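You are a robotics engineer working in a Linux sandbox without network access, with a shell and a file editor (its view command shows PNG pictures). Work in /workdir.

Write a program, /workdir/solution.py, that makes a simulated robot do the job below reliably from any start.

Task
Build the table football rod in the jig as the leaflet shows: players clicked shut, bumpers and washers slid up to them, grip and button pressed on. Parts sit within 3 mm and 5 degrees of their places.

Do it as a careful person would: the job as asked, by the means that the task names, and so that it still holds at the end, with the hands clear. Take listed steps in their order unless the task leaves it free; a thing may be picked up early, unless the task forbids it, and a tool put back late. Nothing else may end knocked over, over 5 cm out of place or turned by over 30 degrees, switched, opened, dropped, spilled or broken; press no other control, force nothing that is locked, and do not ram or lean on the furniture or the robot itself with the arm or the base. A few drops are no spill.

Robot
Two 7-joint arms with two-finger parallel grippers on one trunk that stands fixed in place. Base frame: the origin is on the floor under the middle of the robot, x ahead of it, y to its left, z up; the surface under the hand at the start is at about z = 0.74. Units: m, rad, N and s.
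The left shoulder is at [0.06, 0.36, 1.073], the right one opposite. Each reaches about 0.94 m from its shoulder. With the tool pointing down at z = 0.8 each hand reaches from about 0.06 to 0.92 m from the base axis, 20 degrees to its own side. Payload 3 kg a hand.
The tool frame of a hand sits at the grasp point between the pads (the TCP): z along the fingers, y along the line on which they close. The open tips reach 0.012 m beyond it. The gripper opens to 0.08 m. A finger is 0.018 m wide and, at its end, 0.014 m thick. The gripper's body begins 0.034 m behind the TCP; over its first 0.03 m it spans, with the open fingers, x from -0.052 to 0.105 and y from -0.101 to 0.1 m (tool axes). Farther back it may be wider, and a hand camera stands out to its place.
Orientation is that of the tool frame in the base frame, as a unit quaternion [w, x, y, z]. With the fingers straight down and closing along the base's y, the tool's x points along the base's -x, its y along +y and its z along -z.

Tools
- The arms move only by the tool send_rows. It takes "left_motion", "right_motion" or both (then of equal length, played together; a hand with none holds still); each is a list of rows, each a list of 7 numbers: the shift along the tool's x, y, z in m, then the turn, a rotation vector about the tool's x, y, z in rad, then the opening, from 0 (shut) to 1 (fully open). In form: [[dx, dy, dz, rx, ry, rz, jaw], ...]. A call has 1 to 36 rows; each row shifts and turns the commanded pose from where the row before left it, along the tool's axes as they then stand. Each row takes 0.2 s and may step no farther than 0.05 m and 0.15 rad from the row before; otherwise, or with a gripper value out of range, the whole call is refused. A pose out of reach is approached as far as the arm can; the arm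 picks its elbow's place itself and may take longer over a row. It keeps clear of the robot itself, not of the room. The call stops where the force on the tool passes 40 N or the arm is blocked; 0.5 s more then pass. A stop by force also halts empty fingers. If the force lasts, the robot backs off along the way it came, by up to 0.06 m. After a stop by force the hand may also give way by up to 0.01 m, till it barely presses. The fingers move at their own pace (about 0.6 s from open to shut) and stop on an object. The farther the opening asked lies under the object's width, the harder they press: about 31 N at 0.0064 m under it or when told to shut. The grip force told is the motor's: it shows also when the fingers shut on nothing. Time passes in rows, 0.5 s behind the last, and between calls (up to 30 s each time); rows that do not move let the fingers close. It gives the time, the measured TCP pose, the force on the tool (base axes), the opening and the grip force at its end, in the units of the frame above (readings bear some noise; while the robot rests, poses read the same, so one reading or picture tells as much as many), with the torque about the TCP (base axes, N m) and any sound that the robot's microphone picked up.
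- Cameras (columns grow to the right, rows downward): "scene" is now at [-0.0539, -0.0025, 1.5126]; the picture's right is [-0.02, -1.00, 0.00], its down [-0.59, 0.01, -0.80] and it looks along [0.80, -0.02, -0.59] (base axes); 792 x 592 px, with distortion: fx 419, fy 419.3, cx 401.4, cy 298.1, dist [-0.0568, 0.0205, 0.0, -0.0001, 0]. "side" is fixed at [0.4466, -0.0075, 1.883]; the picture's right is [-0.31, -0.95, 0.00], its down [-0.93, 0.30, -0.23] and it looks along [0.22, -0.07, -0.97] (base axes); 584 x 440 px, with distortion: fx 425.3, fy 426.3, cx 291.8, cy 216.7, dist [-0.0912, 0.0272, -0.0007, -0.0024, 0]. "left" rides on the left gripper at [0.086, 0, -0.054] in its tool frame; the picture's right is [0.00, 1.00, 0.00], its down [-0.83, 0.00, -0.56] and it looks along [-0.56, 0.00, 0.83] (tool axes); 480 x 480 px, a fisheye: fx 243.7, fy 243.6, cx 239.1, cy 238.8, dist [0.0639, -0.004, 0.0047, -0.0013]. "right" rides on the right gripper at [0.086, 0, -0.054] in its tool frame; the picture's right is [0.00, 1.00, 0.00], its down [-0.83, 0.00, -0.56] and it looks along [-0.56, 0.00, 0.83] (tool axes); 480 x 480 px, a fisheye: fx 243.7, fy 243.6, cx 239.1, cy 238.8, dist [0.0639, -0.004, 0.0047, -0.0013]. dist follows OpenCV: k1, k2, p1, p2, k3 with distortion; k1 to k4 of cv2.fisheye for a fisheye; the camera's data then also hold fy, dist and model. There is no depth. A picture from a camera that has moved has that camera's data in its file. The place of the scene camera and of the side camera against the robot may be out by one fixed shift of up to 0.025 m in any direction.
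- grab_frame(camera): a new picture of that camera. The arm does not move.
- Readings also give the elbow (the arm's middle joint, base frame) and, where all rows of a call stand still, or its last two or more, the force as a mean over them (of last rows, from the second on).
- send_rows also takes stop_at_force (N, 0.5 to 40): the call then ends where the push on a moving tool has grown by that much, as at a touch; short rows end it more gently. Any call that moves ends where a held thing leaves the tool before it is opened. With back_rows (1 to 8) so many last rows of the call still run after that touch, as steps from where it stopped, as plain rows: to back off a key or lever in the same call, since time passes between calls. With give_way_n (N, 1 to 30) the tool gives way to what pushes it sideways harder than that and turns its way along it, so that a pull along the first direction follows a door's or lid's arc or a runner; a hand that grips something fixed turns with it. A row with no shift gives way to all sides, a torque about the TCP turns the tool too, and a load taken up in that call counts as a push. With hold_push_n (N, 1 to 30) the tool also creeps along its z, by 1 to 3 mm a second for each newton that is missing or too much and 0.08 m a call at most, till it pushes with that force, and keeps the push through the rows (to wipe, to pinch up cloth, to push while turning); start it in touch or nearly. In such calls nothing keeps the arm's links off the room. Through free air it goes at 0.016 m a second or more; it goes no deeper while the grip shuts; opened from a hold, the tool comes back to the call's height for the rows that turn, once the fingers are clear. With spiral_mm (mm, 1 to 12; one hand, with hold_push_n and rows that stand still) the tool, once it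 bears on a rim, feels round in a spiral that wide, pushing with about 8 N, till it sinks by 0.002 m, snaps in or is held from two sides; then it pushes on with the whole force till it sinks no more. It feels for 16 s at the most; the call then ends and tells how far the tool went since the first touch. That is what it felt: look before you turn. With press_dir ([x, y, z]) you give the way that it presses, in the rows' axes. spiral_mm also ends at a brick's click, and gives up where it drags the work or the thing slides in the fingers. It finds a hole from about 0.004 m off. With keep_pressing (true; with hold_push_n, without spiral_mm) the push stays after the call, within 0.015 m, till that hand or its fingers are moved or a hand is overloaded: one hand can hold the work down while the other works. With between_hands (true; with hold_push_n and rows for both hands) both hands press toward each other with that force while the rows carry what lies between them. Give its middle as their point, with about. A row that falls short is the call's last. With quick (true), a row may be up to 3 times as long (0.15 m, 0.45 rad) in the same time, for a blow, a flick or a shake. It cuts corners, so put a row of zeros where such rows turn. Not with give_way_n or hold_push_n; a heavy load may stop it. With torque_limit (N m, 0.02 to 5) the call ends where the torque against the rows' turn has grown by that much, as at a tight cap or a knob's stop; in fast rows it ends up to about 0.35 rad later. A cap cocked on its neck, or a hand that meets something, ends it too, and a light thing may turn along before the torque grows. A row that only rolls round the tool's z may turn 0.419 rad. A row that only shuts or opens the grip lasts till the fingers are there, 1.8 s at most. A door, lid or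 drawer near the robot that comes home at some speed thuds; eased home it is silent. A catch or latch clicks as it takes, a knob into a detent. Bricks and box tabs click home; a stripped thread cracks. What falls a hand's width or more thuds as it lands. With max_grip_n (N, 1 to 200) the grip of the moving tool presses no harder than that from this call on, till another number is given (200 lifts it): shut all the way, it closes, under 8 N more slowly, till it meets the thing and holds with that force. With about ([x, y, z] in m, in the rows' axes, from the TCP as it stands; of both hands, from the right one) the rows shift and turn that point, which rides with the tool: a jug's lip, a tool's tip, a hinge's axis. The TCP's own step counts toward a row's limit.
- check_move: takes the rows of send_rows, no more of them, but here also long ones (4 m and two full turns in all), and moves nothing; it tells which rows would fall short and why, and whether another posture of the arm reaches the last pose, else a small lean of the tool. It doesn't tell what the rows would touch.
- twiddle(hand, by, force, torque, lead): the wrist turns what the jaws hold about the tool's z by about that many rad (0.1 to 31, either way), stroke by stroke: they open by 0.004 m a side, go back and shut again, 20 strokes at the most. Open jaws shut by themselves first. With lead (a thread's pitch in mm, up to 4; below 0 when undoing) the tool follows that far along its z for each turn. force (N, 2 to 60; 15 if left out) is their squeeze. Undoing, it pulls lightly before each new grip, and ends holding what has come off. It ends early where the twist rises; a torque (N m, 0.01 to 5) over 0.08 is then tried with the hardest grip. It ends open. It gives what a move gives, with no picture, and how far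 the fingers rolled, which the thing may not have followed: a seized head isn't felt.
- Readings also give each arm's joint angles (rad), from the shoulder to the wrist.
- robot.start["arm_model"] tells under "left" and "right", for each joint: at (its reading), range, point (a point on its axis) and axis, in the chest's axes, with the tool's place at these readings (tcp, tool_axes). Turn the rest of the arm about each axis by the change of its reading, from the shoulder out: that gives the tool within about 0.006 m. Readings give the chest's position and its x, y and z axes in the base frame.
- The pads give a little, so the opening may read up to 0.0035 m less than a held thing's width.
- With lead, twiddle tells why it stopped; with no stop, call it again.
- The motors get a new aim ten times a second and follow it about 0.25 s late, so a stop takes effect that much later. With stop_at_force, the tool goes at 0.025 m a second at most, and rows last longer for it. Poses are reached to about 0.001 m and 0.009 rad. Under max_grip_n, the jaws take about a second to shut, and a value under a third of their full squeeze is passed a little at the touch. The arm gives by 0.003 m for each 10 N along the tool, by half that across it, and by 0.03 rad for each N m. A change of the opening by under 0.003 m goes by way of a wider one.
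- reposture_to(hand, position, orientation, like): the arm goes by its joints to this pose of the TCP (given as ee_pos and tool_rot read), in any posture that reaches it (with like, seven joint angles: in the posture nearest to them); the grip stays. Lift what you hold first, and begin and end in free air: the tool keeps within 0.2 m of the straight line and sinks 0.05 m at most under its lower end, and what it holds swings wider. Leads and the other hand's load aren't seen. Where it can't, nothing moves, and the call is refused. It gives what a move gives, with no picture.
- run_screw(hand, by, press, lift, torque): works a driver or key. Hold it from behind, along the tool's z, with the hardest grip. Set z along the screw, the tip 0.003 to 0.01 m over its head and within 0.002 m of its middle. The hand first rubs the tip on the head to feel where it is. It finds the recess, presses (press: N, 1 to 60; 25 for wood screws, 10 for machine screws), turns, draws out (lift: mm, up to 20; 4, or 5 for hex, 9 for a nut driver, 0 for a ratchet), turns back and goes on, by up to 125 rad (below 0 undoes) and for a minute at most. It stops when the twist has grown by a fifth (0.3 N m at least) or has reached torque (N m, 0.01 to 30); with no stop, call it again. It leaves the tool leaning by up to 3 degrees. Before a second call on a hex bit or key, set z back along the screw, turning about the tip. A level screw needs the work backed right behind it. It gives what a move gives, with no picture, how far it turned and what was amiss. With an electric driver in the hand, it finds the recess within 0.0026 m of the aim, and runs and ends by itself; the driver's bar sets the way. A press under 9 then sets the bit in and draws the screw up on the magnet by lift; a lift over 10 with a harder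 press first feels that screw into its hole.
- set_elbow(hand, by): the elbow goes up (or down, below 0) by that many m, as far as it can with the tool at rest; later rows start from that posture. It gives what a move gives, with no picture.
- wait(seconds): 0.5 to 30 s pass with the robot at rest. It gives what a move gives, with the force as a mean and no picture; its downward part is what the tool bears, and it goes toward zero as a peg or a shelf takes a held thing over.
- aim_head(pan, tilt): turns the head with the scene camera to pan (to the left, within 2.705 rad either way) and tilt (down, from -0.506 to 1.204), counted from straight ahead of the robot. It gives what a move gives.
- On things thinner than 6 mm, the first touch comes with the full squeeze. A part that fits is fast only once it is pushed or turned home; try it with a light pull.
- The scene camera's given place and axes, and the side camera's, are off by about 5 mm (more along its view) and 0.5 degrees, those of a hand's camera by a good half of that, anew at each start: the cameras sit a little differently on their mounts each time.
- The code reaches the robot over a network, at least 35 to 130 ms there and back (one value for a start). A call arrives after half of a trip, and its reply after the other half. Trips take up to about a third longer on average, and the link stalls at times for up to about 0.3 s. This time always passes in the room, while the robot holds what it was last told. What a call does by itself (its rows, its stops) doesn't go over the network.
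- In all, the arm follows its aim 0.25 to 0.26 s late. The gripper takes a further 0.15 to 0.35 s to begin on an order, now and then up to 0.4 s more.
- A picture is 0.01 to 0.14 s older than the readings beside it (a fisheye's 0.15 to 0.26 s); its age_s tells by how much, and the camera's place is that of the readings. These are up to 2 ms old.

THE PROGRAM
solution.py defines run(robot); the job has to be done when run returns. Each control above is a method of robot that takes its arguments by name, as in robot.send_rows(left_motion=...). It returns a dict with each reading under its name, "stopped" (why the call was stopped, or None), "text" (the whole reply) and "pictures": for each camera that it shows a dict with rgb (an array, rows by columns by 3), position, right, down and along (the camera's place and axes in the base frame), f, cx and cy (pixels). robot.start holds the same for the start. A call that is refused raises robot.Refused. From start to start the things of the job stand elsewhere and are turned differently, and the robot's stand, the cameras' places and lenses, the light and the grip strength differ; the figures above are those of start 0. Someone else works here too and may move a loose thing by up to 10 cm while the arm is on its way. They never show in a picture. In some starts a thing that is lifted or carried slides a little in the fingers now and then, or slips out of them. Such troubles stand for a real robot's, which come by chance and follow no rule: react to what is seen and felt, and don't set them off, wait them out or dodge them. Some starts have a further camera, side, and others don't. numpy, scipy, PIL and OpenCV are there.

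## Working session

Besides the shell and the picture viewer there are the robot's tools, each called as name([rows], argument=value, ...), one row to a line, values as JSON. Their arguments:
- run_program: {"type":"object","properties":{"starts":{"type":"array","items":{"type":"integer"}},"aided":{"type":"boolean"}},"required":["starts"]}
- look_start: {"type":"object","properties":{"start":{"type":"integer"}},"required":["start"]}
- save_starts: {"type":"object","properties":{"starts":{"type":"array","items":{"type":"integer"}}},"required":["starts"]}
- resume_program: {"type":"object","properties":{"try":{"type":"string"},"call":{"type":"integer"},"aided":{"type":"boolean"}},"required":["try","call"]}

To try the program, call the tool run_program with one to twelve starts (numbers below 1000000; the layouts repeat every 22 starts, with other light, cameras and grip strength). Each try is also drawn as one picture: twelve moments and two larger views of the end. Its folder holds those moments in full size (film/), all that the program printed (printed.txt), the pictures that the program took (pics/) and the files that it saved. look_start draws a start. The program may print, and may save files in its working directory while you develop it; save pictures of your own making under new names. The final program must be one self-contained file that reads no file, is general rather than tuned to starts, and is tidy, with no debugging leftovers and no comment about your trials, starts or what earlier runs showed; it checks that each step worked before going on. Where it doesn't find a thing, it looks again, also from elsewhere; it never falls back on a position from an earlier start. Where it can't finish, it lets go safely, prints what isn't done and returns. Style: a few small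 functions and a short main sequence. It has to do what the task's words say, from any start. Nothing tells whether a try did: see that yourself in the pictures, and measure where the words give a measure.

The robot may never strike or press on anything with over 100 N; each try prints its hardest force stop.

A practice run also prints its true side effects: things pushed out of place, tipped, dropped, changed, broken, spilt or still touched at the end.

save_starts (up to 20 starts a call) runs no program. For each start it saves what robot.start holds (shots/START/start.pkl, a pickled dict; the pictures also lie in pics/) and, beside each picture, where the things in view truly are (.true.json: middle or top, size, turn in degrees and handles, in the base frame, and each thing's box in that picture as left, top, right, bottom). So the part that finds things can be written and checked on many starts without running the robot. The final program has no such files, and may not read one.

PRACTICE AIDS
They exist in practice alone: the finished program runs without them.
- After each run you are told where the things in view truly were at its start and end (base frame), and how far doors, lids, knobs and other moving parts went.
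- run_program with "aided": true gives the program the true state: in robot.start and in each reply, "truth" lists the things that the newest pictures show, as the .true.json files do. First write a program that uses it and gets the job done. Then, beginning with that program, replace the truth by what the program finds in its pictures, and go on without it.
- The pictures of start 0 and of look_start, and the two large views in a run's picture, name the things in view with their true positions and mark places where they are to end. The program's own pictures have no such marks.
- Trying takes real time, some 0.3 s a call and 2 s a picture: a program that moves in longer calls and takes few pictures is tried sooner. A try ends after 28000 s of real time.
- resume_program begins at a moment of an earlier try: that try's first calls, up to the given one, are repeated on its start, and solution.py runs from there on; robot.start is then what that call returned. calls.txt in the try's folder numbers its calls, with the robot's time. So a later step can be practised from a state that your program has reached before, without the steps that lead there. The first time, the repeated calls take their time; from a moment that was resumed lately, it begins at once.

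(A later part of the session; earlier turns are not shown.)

run_program(starts=[312,313,314,315,316,317,318,319,320,321,325,327])

```text
start 312: the program ran to its end; ended at 915 s after 591 calls; force stops 0; side effects: none; picture: runs/047_start312/film.png
truly, at the start (base frame, m): steel rod middle [0.905, -0.13, 0.777], turned 90.0 degrees; pegged player shell middle [0.625, 0.165, 0.749], turned -24.0 degrees; pegged player shell middle [0.75, 0.197, 0.749], turned -139.0 degrees; pegged player shell middle [0.717, 0.352, 0.749], turned 24.0 degrees; rubber bumper middle [0.639, 0.005, 0.763], turned 0.0 degrees; nylon washer middle [0.641, 0.056, 0.763], turned -180.0 degrees; rubber bumper middle [0.639, -0.265, 0.763], turned 0.0 degrees; nylon washer middle [0.641, -0.316, 0.763], turned -180.0 degrees; striped player shell middle [0.72, -0.406, 0.746], turned -89.0 degrees; striped player shell middle [0.581, -0.426, 0.746], turned 164.0 degrees; striped player shell middle [0.723, -0.616, 0.746], turned 28.0 degrees; wooden grip middle [0.641, -0.1, 0.762], turned 180.0 degrees; end button middle [0.641, -0.199, 0.761], turned 134.0 degrees
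truly, at the end (base frame, m): steel rod middle [0.81, -0.164, 0.793], turned 166.0 degrees; pegged player shell middle [0.787, -0.299, 0.789], turned -89.0 degrees; pegged player shell middle [0.787, -0.129, 0.789], turned -89.0 degrees; pegged player shell middle [0.787, 0.04, 0.789], turned -90.0 degrees; rubber bumper middle [0.81, 0.07, 0.792], turned 0.0 degrees; nylon washer middle [0.81, 0.085, 0.792], turned -180.0 degrees; rubber bumper middle [0.81, -0.329, 0.792], turned 0.0 degrees; nylon washer middle [0.81, -0.345, 0.792], turned 180.0 degrees; striped player shell middle [0.787, 0.04, 0.8], turned -89.0 degrees; striped player shell middle [0.787, -0.299, 0.8], turned -89.0 degrees; striped player shell middle [0.787, -0.129, 0.8], turned -89.0 degrees; wooden grip middle [0.81, -0.502, 0.793], turned 178.0 degrees; end button middle [0.81, -0.552, 0.793], turned 177.0 degrees; floor fan vanes middle [0.45, 0.763, 0.99], turned to 0.0 degrees (shut 0.0, open 180.0)
truly, parts that move: floor fan vanes turns from 0 (shut) to 180 (open) degrees: 0 at the start, 0 to 0 on the way, 0 at the end
The rod is built.

start 313: the program ran to its end; ended at 956 s after 612 calls; force stops 0; side effects: none; picture: runs/047_start313/film.png
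truly, at the start (base frame, m): steel rod middle [0.905, -0.13, 0.777], turned 90.0 degrees; pegged player shell middle [0.751, 0.304, 0.749], turned -146.0 degrees; pegged player shell middle [0.631, 0.144, 0.749], turned 146.0 degrees; pegged player shell middle [0.61, 0.331, 0.749], turned 22.0 degrees; rubber bumper middle [0.639, 0.005, 0.763], turned 0.0 degrees; nylon washer middle [0.641, 0.056, 0.763], turned -180.0 degrees; rubber bumper middle [0.639, -0.265, 0.763], turned 0.0 degrees; nylon washer middle [0.642, -0.316, 0.763], turned -180.0 degrees; striped player shell middle [0.641, -0.435, 0.747], turned -87.0 degrees; striped player shell middle [0.643, -0.578, 0.746], turned -140.0 degrees; striped player shell middle [0.791, -0.497, 0.746], turned -174.0 degrees; wooden grip middle [0.641, -0.1, 0.762], turned 180.0 degrees; end button middle [0.641, -0.199, 0.761], turned 134.0 degrees
truly, at the end (base frame, m): steel rod middle [0.81, -0.163, 0.793], turned 167.0 degrees; pegged player shell middle [0.787, -0.129, 0.789], turned -89.0 degrees; pegged player shell middle [0.787, -0.299, 0.789], turned -89.0 degrees; pegged player shell middle [0.787, 0.041, 0.789], turned -89.0 degrees; rubber bumper middle [0.81, 0.07, 0.792], turned 1.0 degrees; nylon washer middle [0.81, 0.085, 0.792], turned -180.0 degrees; rubber bumper middle [0.81, -0.329, 0.792], turned 0.0 degrees; nylon washer middle [0.81, -0.345, 0.792], turned -180.0 degrees; striped player shell middle [0.787, -0.129, 0.8], turned -89.0 degrees; striped player shell middle [0.787, 0.04, 0.8], turned -89.0 degrees; striped player shell middle [0.787, -0.299, 0.8], turned -89.0 degrees; wooden grip middle [0.81, -0.502, 0.793], turned 179.0 degrees; end button middle [0.81, -0.552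, 0.793], turned 6.0 degrees; floor fan vanes middle [0.45, 0.764, 0.99], turned to 0.0 degrees (shut 0.0, open 180.0)
truly, parts that move: floor fan vanes turns from 0 (shut) to 180 (open) degrees: 0 at the start, 0 to 0 on the way, 0 at the end
The rod is built.

start 314: the program ran to its end; ended at 954 s after 634 calls; force stops 0; side effects: none; picture: runs/047_start314/film.png
truly, at the start (base frame, m): steel rod middle [0.905, -0.13, 0.777], turned 90.0 degrees; pegged player shell middle [0.739, 0.328, 0.749], turned 108.0 degrees; pegged player shell middle [0.627, 0.193, 0.749], turned 45.0 degrees; pegged player shell middle [0.801, 0.185, 0.749], turned -166.0 degrees; rubber bumper middle [0.639, 0.005, 0.763], turned 0.0 degrees; nylon washer middle [0.641, 0.056, 0.763], turned -180.0 degrees; rubber bumper middle [0.639, -0.265, 0.763], turned 0.0 degrees; nylon washer middle [0.642, -0.316, 0.763], turned -180.0 degrees; striped player shell middle [0.659, -0.374, 0.746], turned -110.0 degrees; striped player shell middle [0.711, -0.457, 0.746], turned -94.0 degrees; striped player shell middle [0.76, -0.587, 0.746], turned 137.0 degrees; wooden grip middle [0.641, -0.1, 0.762], turned 180.0 degrees; end button middle [0.641, -0.199, 0.761], turned 134.0 degrees
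truly, at the end (base frame, m): steel rod middle [0.81, -0.164, 0.793], turned 165.0 degrees; pegged player shell middle [0.787, 0.04, 0.789], turned -90.0 degrees; pegged player shell middle [0.788, -0.299, 0.789], turned -89.0 degrees; pegged player shell middle [0.787, -0.129, 0.789], turned -89.0 degrees; rubber bumper middle [0.81, 0.069, 0.792], turned 0.0 degrees; nylon washer middle [0.809, 0.085, 0.792], turned 180.0 degrees; rubber bumper middle [0.81, -0.328, 0.792], turned 0.0 degrees; nylon washer middle [0.81, -0.344, 0.792], turned 180.0 degrees; striped player shell middle [0.787, -0.299, 0.8], turned -89.0 degrees; striped player shell middle [0.787, -0.129, 0.8], turned -89.0 degrees; striped player shell middle [0.787, 0.04, 0.8], turned -90.0 degrees; wooden grip middle [0.811, -0.502, 0.793], turned 180.0 degrees; end button middle [0.811, -0.553, 0.793], turned 178.0 degrees; floor fan vanes middle [0.45, 0.764, 0.99], turned to 0.0 degrees (shut 0.0, open 180.0)
truly, parts that move: floor fan vanes turns from 0 (shut) to 180 (open) degrees: 0 at the start, 0 to 0 on the way, 0 at the end
The rod is built.

start 315: the program ran to its end; ended at 1049 s after 658 calls; force stops 1, the hardest at 40 N; side effects: none; picture: runs/047_start315/film.png
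truly, at the start (base frame, m): steel rod middle [0.905, -0.18, 0.777], turned 90.0 degrees; pegged player shell middle [0.706, 0.077, 0.749], turned -67.0 degrees; pegged player shell middle [0.729, 0.199, 0.749], turned -91.0 degrees; pegged player shell middle [0.682, 0.312, 0.749], turned -11.0 degrees; rubber bumper middle [0.639, -0.045, 0.763], turned 0.0 degrees; nylon washer middle [0.641, 0.006, 0.763], turned -180.0 degrees; rubber bumper middle [0.639, -0.315, 0.763], turned 0.0 degrees; nylon washer middle [0.641, -0.366, 0.763], turned -180.0 degrees; striped player shell middle [0.737, -0.544, 0.746], turned 80.0 degrees; striped player shell middle [0.609, -0.481, 0.746], turned 162.0 degrees; striped player shell middle [0.745, -0.643, 0.746], turned 84.0 degrees; wooden grip middle [0.641, -0.15, 0.762], turned 180.0 degrees; end button middle [0.641, -0.249, 0.761], turned 134.0 degrees
truly, at the end (base frame, m): steel rod middle [0.81, -0.215, 0.793], turned 10.0 degrees; pegged player shell middle [0.787, -0.011, 0.789], turned -90.0 degrees; pegged player shell middle [0.787, -0.35, 0.789], turned -89.0 degrees; pegged player shell middle [0.787, -0.18, 0.789], turned -89.0 degrees; rubber bumper middle [0.809, 0.019, 0.792], turned 0.0 degrees; nylon washer middle [0.809, 0.034, 0.792], turned 180.0 degrees; rubber bumper middle [0.81, -0.379, 0.792], turned 180.0 degrees; nylon washer middle [0.81, -0.394, 0.792], turned 180.0 degrees; striped player shell middle [0.787, -0.18, 0.8], turned -89.0 degrees; striped player shell middle [0.787, -0.35, 0.8], turned -88.0 degrees; striped player shell middle [0.787, -0.011, 0.8], turned -90.0 degrees; wooden grip middle [0.81, -0.553, 0.793], turned 0.0 degrees; end button middle [0.81, -0.603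, 0.793], turned 0.0 degrees; floor fan vanes middle [0.45, 0.713, 0.99], turned to 0.0 degrees (shut 0.0, open 180.0)
truly, parts that move: floor fan vanes turns from 0 (shut) to 180 (open) degrees: 0 at the start, 0 to 0 on the way, 0 at the end
The rod is built.

start 316: the program ran to its end; ended at 1000 s after 643 calls; force stops 0; side effects: none; picture: runs/047_start316/film.png
truly, at the start (base frame, m): steel rod middle [0.905, -0.13, 0.777], turned 90.0 degrees; pegged player shell middle [0.719, 0.145, 0.749], turned 124.0 degrees; pegged player shell middle [0.832, 0.256, 0.749], turned 179.0 degrees; pegged player shell middle [0.64, 0.356, 0.749], turned 103.0 degrees; rubber bumper middle [0.639, 0.005, 0.763], turned 0.0 degrees; nylon washer middle [0.641, 0.056, 0.763], turned -180.0 degrees; rubber bumper middle [0.639, -0.265, 0.763], turned 0.0 degrees; nylon washer middle [0.642, -0.316, 0.763], turned -180.0 degrees; striped player shell middle [0.65, -0.432, 0.746], turned 74.0 degrees; striped player shell middle [0.833, -0.436, 0.746], turned -82.0 degrees; striped player shell middle [0.629, -0.548, 0.746], turned -150.0 degrees; wooden grip middle [0.641, -0.1, 0.762], turned 180.0 degrees; end button middle [0.641, -0.199, 0.761], turned 134.0 degrees
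truly, at the end (base frame, m): steel rod middle [0.81, -0.164, 0.793], turned 165.0 degrees; pegged player shell middle [0.787, -0.129, 0.789], turned -89.0 degrees; pegged player shell middle [0.787, 0.04, 0.789], turned -90.0 degrees; pegged player shell middle [0.787, -0.299, 0.789], turned -89.0 degrees; rubber bumper middle [0.81, 0.069, 0.792], turned 0.0 degrees; nylon washer middle [0.81, 0.085, 0.792], turned 180.0 degrees; rubber bumper middle [0.81, -0.329, 0.792], turned 0.0 degrees; nylon washer middle [0.81, -0.345, 0.792], turned -180.0 degrees; striped player shell middle [0.787, -0.299, 0.8], turned -89.0 degrees; striped player shell middle [0.787, -0.129, 0.8], turned -89.0 degrees; striped player shell middle [0.787, 0.04, 0.8], turned -89.0 degrees; wooden grip middle [0.809, -0.502, 0.793], turned 178.0 degrees; end button middle [0.809, -0.553, 0.793], turned 1.0 degrees; floor fan vanes middle [0.45, 0.764, 0.99], turned to 0.0 degrees (shut 0.0, open 180.0)
truly, parts that move: floor fan vanes turns from 0 (shut) to 180 (open) degrees: 0 at the start, 0 to 0 on the way, 0 at the end
The rod is built.

start 317: the program ran to its end; ended at 987 s after 645 calls; force stops 1, the hardest at 40 N; side effects: none; picture: runs/047_start317/film.png
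truly, at the start (base frame, m): steel rod middle [0.905, 0.07, 0.777], turned 90.0 degrees; pegged player shell middle [0.642, 0.355, 0.749], turned 176.0 degrees; pegged player shell middle [0.756, 0.527, 0.749], turned -90.0 degrees; pegged player shell middle [0.785, 0.399, 0.749], turned -117.0 degrees; rubber bumper middle [0.638, 0.205, 0.763], turned 0.0 degrees; nylon washer middle [0.641, 0.256, 0.763], turned -180.0 degrees; rubber bumper middle [0.639, -0.065, 0.763], turned 0.0 degrees; nylon washer middle [0.642, -0.116, 0.763], turned -180.0 degrees; striped player shell middle [0.611, -0.205, 0.746], turned -100.0 degrees; striped player shell middle [0.806, -0.285, 0.746], turned -177.0 degrees; striped player shell middle [0.627, -0.379, 0.746], turned 158.0 degrees; wooden grip middle [0.641, 0.1, 0.762], turned 180.0 degrees; end button middle [0.641, 0.001, 0.761], turned 134.0 degrees
truly, at the end (base frame, m): steel rod middle [0.81, 0.036, 0.793], turned 169.0 degrees; pegged player shell middle [0.788, -0.099, 0.789], turned -89.0 degrees; pegged player shell middle [0.787, 0.24, 0.789], turned -90.0 degrees; pegged player shell middle [0.787, 0.071, 0.789], turned -89.0 degrees; rubber bumper middle [0.81, 0.27, 0.792], turned -179.0 degrees; nylon washer middle [0.81, 0.285, 0.792], turned 0.0 degrees; rubber bumper middle [0.81, -0.129, 0.792], turned 0.0 degrees; nylon washer middle [0.81, -0.144, 0.792], turned -180.0 degrees; striped player shell middle [0.788, -0.099, 0.8], turned -89.0 degrees; striped player shell middle [0.787, 0.071, 0.8], turned -89.0 degrees; striped player shell middle [0.787, 0.241, 0.8], turned -90.0 degrees; wooden grip middle [0.811, -0.302, 0.793], turned 180.0 degrees; end button middle [0.811, -0.352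, 0.793], turned 180.0 degrees
The rod is built.

start 318: the program ran to its end; ended at 917 s after 608 calls; force stops 0; side effects: none; picture: runs/047_start318/film.png
truly, at the start (base frame, m): steel rod middle [0.905, -0.13, 0.777], turned 90.0 degrees; pegged player shell middle [0.582, -0.014, 0.749], turned 5.0 degrees; pegged player shell middle [0.663, 0.149, 0.749], turned 82.0 degrees; pegged player shell middle [0.741, 0.309, 0.749], turned 23.0 degrees; rubber bumper middle [0.639, 0.005, 0.763], turned 0.0 degrees; nylon washer middle [0.641, 0.056, 0.763], turned -180.0 degrees; rubber bumper middle [0.639, -0.265, 0.763], turned 0.0 degrees; nylon washer middle [0.641, -0.316, 0.763], turned -180.0 degrees; striped player shell middle [0.628, -0.391, 0.746], turned -47.0 degrees; striped player shell middle [0.73, -0.526, 0.747], turned -89.0 degrees; striped player shell middle [0.745, -0.607, 0.746], turned -111.0 degrees; wooden grip middle [0.641, -0.1, 0.762], turned 180.0 degrees; end button middle [0.641, -0.199, 0.761], turned 134.0 degrees
truly, at the end (base frame, m): steel rod middle [0.81, -0.164, 0.793], turned 169.0 degrees; pegged player shell middle [0.787, 0.04, 0.789], turned -90.0 degrees; pegged player shell middle [0.787, -0.299, 0.789], turned -89.0 degrees; pegged player shell middle [0.787, -0.129, 0.789], turned -89.0 degrees; rubber bumper middle [0.81, 0.069, 0.792], turned 0.0 degrees; nylon washer middle [0.81, 0.085, 0.792], turned -180.0 degrees; rubber bumper middle [0.81, -0.329, 0.792], turned 0.0 degrees; nylon washer middle [0.81, -0.344, 0.792], turned -180.0 degrees; striped player shell middle [0.787, -0.299, 0.8], turned -89.0 degrees; striped player shell middle [0.787, -0.129,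 0.8], turned -89.0 degrees; striped player shell middle [0.787, 0.04, 0.8], turned -90.0 degrees; wooden grip middle [0.81, -0.502, 0.793], turned 179.0 degrees; end button middle [0.81, -0.553, 0.793], turned 2.0 degrees; floor fan vanes middle [0.45, 0.763, 0.99], turned to 0.0 degrees (shut 0.0, open 180.0)
truly, parts that move: floor fan vanes turns from 0 (shut) to 180 (open) degrees: 0 at the start, 0 to 0 on the way, 0 at the end
The rod is built.

start 319: the program ran to its end; ended at 951 s after 621 calls; force stops 0; side effects: none; picture: runs/047_start319/film.png
truly, at the start (base frame, m): steel rod middle [0.905, -0.13, 0.777], turned 90.0 degrees; pegged player shell middle [0.563, 0.066, 0.749], turned 6.0 degrees; pegged player shell middle [0.774, 0.217, 0.749], turned -158.0 degrees; pegged player shell middle [0.629, 0.344, 0.749], turned 119.0 degrees; rubber bumper middle [0.639, 0.005, 0.763], turned 0.0 degrees; nylon washer middle [0.641, 0.056, 0.763], turned -180.0 degrees; rubber bumper middle [0.639, -0.265, 0.763], turned 0.0 degrees; nylon washer middle [0.641, -0.316, 0.763], turned -180.0 degrees; striped player shell middle [0.687, -0.438, 0.746], turned -50.0 degrees; striped player shell middle [0.847, -0.475, 0.746], turned 167.0 degrees; striped player shell middle [0.712, -0.541, 0.746], turned -93.0 degrees; wooden grip middle [0.641, -0.1, 0.762], turned 180.0 degrees; end button middle [0.641, -0.199, 0.761], turned 134.0 degrees
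truly, at the end (base frame, m): steel rod middle [0.81, -0.165, 0.793], turned 138.0 degrees; pegged player shell middle [0.787, -0.299, 0.789], turned -89.0 degrees; pegged player shell middle [0.787, -0.129, 0.789], turned -89.0 degrees; pegged player shell middle [0.787, 0.04, 0.789], turned -90.0 degrees; rubber bumper middle [0.81, 0.069, 0.792], turned 0.0 degrees; nylon washer middle [0.81, 0.084, 0.792], turned 180.0 degrees; rubber bumper middle [0.81, -0.328, 0.792], turned -1.0 degrees; nylon washer middle [0.81, -0.344, 0.792], turned -179.0 degrees; striped player shell middle [0.787, -0.299, 0.8], turned -89.0 degrees; striped player shell middle [0.787, -0.129, 0.8], turned -89.0 degrees; striped player shell middle [0.787, 0.039, 0.8], turned -90.0 degrees; wooden grip middle [0.809, -0.503, 0.793], turned 180.0 degrees; end button middle [0.809, -0.553, 0.793], turned 71.0 degrees; floor fan vanes middle [0.45, 0.763, 0.99], turned to 0.0 degrees (shut 0.0, open 180.0)
truly, parts that move: floor fan vanes turns from 0 (shut) to 180 (open) degrees: 0 at the start, 0 to 0 on the way, 0 at the end
The rod is built.

start 320: the program ran to its end; ended at 1023 s after 641 calls; force stops 0; side effects: none; picture: runs/047_start320/film.png
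truly, at the start (base frame, m): steel rod middle [0.905, -0.13, 0.777], turned 90.0 degrees; pegged player shell middle [0.801, 0.139, 0.749], turned -69.0 degrees; pegged player shell middle [0.639, 0.398, 0.749], turned 65.0 degrees; pegged player shell middle [0.814, 0.276, 0.749], turned -75.0 degrees; rubber bumper middle [0.639, 0.005, 0.763], turned 0.0 degrees; nylon washer middle [0.641, 0.056, 0.763], turned -180.0 degrees; rubber bumper middle [0.639, -0.265, 0.763], turned 0.0 degrees; nylon washer middle [0.641, -0.316, 0.763], turned -180.0 degrees; striped player shell middle [0.707, -0.445, 0.746], turned 53.0 degrees; striped player shell middle [0.597, -0.501, 0.746], turned 178.0 degrees; striped player shell middle [0.761, -0.609, 0.746], turned -28.0 degrees; wooden grip middle [0.641, -0.1, 0.762], turned 180.0 degrees; end button middle [0.641, -0.199, 0.761], turned 134.0 degrees
truly, at the end (base frame, m): steel rod middle [0.81, -0.163, 0.793], turned 94.0 degrees; pegged player shell middle [0.788, 0.041, 0.789], turned -90.0 degrees; pegged player shell middle [0.787, -0.129, 0.789], turned -89.0 degrees; pegged player shell middle [0.787, -0.299, 0.789], turned -89.0 degrees; rubber bumper middle [0.81, 0.07, 0.792], turned 0.0 degrees; nylon washer middle [0.81, 0.085, 0.792], turned -179.0 degrees; rubber bumper middle [0.809, -0.329, 0.792], turned 0.0 degrees; nylon washer middle [0.809, -0.345, 0.792], turned 180.0 degrees; striped player shell middle [0.788, 0.04, 0.8], turned -89.0 degrees; striped player shell middle [0.787, -0.129, 0.8], turned -89.0 degrees; striped player shell middle [0.787, -0.299, 0.8], turned -89.0 degrees; wooden grip middle [0.809, -0.502, 0.793], turned 180.0 degrees; end button middle [0.809, -0.552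, 0.793], turned 77.0 degrees; floor fan vanes middle [0.45, 0.763, 0.99], turned to 0.0 degrees (shut 0.0, open 180.0)
truly, parts that move: floor fan vanes turns from 0 (shut) to 180 (open) degrees: 0 at the start, 0 to 0 on the way, 0 at the end
The rod is built.

start 321: the program ran to its end; ended at 891 s after 586 calls; force stops 0; side effects: none; picture: runs/047_start321/film.png
truly, at the start (base frame, m): steel rod middle [0.905, -0.13, 0.777], turned 90.0 degrees; pegged player shell middle [0.57, -0.105, 0.749], turned -171.0 degrees; pegged player shell middle [0.64, 0.191, 0.749], turned 106.0 degrees; pegged player shell middle [0.739, 0.369, 0.749], turned -103.0 degrees; rubber bumper middle [0.639, 0.005, 0.763], turned 0.0 degrees; nylon washer middle [0.641, 0.056, 0.763], turned -180.0 degrees; rubber bumper middle [0.639, -0.265, 0.763], turned 0.0 degrees; nylon washer middle [0.642, -0.316, 0.763], turned -180.0 degrees; striped player shell middle [0.583, -0.366, 0.746], turned -1.0 degrees; striped player shell middle [0.82, -0.453, 0.746], turned -165.0 degrees; striped player shell middle [0.736, -0.612, 0.746], turned -67.0 degrees; wooden grip middle [0.641, -0.1, 0.762], turned 180.0 degrees; end button middle [0.641, -0.199, 0.761], turned 134.0 degrees
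truly, at the end (base frame, m): steel rod middle [0.81, -0.163, 0.793], turned 170.0 degrees; pegged player shell middle [0.787, -0.299, 0.789], turned -89.0 degrees; pegged player shell middle [0.787, -0.129, 0.789], turned -89.0 degrees; pegged player shell middle [0.787, 0.041, 0.789], turned -90.0 degrees; rubber bumper middle [0.81, 0.07, 0.792], turned 0.0 degrees; nylon washer middle [0.81, 0.085, 0.792], turned -180.0 degrees; rubber bumper middle [0.81, -0.329, 0.792], turned 0.0 degrees; nylon washer middle [0.81, -0.345, 0.792], turned -180.0 degrees; striped player shell middle [0.787, -0.129, 0.8], turned -89.0 degrees; striped player shell middle [0.787, -0.3, 0.8], turned -88.0 degrees; striped player shell middle [0.787, 0.041, 0.8], turned -90.0 degrees; wooden grip middle [0.809, -0.502, 0.793], turned 180.0 degrees; end button middle [0.809, -0.552, 0.793], turned 2.0 degrees; floor fan vanes middle [0.45, 0.764, 0.99], turned to 0.0 degrees (shut 0.0, open 180.0)
truly, parts that move: floor fan vanes turns from 0 (shut) to 180 (open) degrees: 0 at the start, 0 to 0 on the way, 0 at the end
The rod is built.

start 325: the program ran to its end; ended at 990 s after 651 calls; force stops 0; side effects: none; picture: runs/047_start325/film.png
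truly, at the start (base frame, m): steel rod middle [0.905, 0.07, 0.777], turned 90.0 degrees; pegged player shell middle [0.744, 0.343, 0.749], turned -115.0 degrees; pegged player shell middle [0.79, 0.566, 0.749], turned 126.0 degrees; pegged player shell middle [0.694, 0.462, 0.749], turned 74.0 degrees; rubber bumper middle [0.638, 0.205, 0.763], turned 0.0 degrees; nylon washer middle [0.641, 0.256, 0.763], turned -180.0 degrees; rubber bumper middle [0.639, -0.065, 0.763], turned 0.0 degrees; nylon washer middle [0.642, -0.116, 0.763], turned -180.0 degrees; striped player shell middle [0.677, -0.223, 0.746], turned -131.0 degrees; striped player shell middle [0.796, -0.379, 0.746], turned 122.0 degrees; striped player shell middle [0.671, -0.387, 0.746], turned 16.0 degrees; wooden grip middle [0.641, 0.1, 0.762], turned 180.0 degrees; end button middle [0.641, 0.001, 0.761], turned 134.0 degrees
truly, at the end (base frame, m): steel rod middle [0.81, 0.036, 0.793], turned 168.0 degrees; pegged player shell middle [0.786, 0.24, 0.789], turned -90.0 degrees; pegged player shell middle [0.787, -0.099, 0.789], turned -89.0 degrees; pegged player shell middle [0.787, 0.071, 0.789], turned -89.0 degrees; rubber bumper middle [0.809, 0.269, 0.792], turned -180.0 degrees; nylon washer middle [0.809, 0.284, 0.792], turned 0.0 degrees; rubber bumper middle [0.81, -0.13, 0.792], turned 0.0 degrees; nylon washer middle [0.81, -0.145, 0.792], turned -180.0 degrees; striped player shell middle [0.787, -0.099, 0.8], turned -88.0 degrees; striped player shell middle [0.787, 0.071, 0.8], turned -89.0 degrees; striped player shell middle [0.786, 0.24, 0.8], turned -90.0 degrees; wooden grip middle [0.81, -0.303, 0.793], turned 180.0 degrees; end button middle [0.811, -0.353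, 0.793], turned 180.0 degrees
truly, parts that move: floor fan vanes turns from 0 (shut) to 180 (open) degrees: 0 at the start, 0 to 0 on the way, 0 at the end
The rod is built.

start 327: the program ran to its end; ended at 967 s after 605 calls; force stops 0; side effects: none; picture: runs/047_start327/film.png
truly, at the start (base frame, m): steel rod middle [0.905, -0.08, 0.777], turned 90.0 degrees; pegged player shell middle [0.675, 0.249, 0.749], turned 58.0 degrees; pegged player shell middle [0.824, 0.247, 0.749], turned 179.0 degrees; pegged player shell middle [0.752, 0.445, 0.749], turned 100.0 degrees; rubber bumper middle [0.639, 0.055, 0.763], turned 0.0 degrees; nylon washer middle [0.641, 0.106, 0.763], turned -180.0 degrees; rubber bumper middle [0.639, -0.215, 0.763], turned 0.0 degrees; nylon washer middle [0.642, -0.266, 0.763], turned -180.0 degrees; striped player shell middle [0.685, -0.339, 0.746], turned -99.0 degrees; striped player shell middle [0.782, -0.444, 0.747], turned -99.0 degrees; striped player shell middle [0.7, -0.577, 0.746], turned -145.0 degrees; wooden grip middle [0.641, -0.05, 0.762], turned 180.0 degrees; end button middle [0.641, -0.149, 0.761], turned 134.0 degrees
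truly, at the end (base frame, m): steel rod middle [0.81, -0.114, 0.793], turned 179.0 degrees; pegged player shell middle [0.787, -0.079, 0.789], turned -89.0 degrees; pegged player shell middle [0.788, -0.249, 0.789], turned -89.0 degrees; pegged player shell middle [0.787, 0.09, 0.789], turned -90.0 degrees; rubber bumper middle [0.809, 0.119, 0.792], turned -180.0 degrees; nylon washer middle [0.809, 0.135, 0.792], turned -179.0 degrees; rubber bumper middle [0.81, -0.279, 0.792], turned 0.0 degrees; nylon washer middle [0.811, -0.295, 0.792], turned 180.0 degrees; striped player shell middle [0.787, 0.09, 0.8], turned -89.0 degrees; striped player shell middle [0.788, -0.249, 0.8], turned -88.0 degrees; striped player shell middle [0.787, -0.079, 0.8], turned -89.0 degrees; wooden grip middle [0.811, -0.452, 0.793], turned 180.0 degrees; end button middle [0.811, -0.503, 0.793], turned 180.0 degrees; floor fan vanes middle [0.45, 0.814, 0.99], turned to 0.0 degrees (shut 0.0, open 180.0)
truly, parts that move: floor fan vanes turns from 0 (shut) to 180 (open) degrees: 0 at the start, 0 to 0 on the way, 0 at the end
The rod is built.
```

```bash
cd /workdir && cmp solution.py runs/047_start327/solution.py && cmp solution.py runs/034_start300/solution.py && echo "same file as in both batches" && wc -l solution.py && (grep -n "open(\|imwrite\|pickle\|truth" solution.py || echo "no file access or truth") && for d in runs/034_* runs/047_*; do echo "$d: $(tr '\n' '|' < $d/printed.txt | cut -c1-110)"; done
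```

```text
same file as in both batches
1390 solution.py
no file access or truth
runs/034_start300: The rod is built.|
runs/034_start301: The rod is built.|
runs/034_start302: The rod is built.|
runs/034_start303: right washer: stopped in row 9 (right hand): the held thing left the tool; the commanded pose is now the measu
runs/034_start304: The rod is built.|
runs/034_start305: The rod is built.|
runs/034_start306: The rod is built.|
runs/034_start307: The rod is built.|
runs/034_start308: The rod is built.|
runs/034_start309: The rod is built.|
runs/034_start310: left striped shell: stopped in row 8 (right hand): the held thing left the tool; the commanded pose is now the
runs/034_start311: The rod is built.|
runs/047_start312: The rod is built.|
runs/047_start313: The rod is built.|
runs/047_start314: The rod is built.|
runs/047_start315: The rod is built.|
runs/047_start316: The rod is built.|
runs/047_start317: The rod is built.|
runs/047_start318: The rod is built.|
runs/047_start319: The rod is built.|
runs/047_start320: The rod is built.|
runs/047_start321: The rod is built.|
runs/047_start325: The rod is built.|
runs/047_start327: The rod is built.|
```

View /workdir/runs/047_start327/film.png

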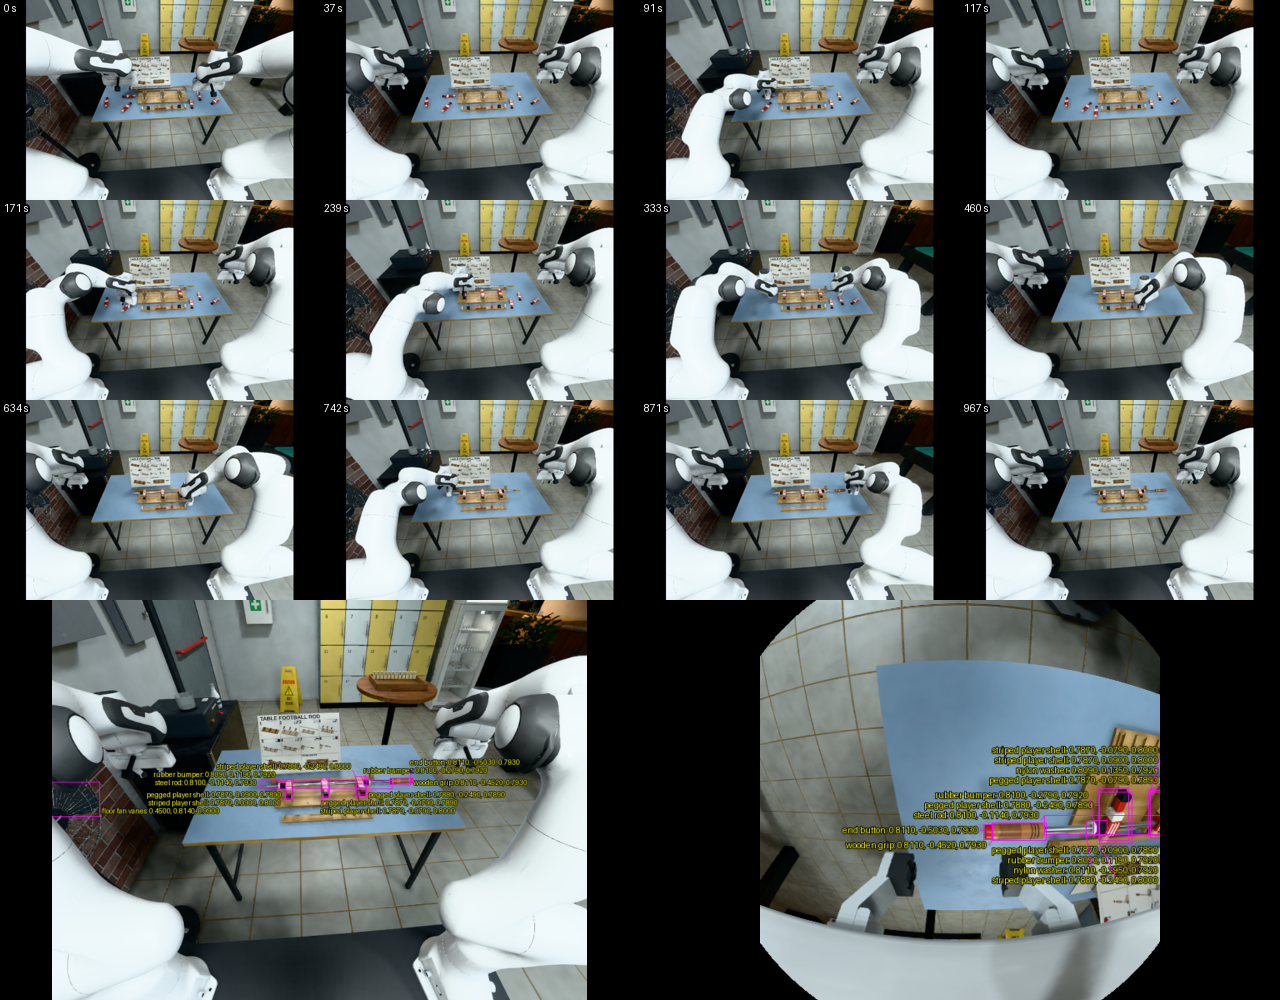

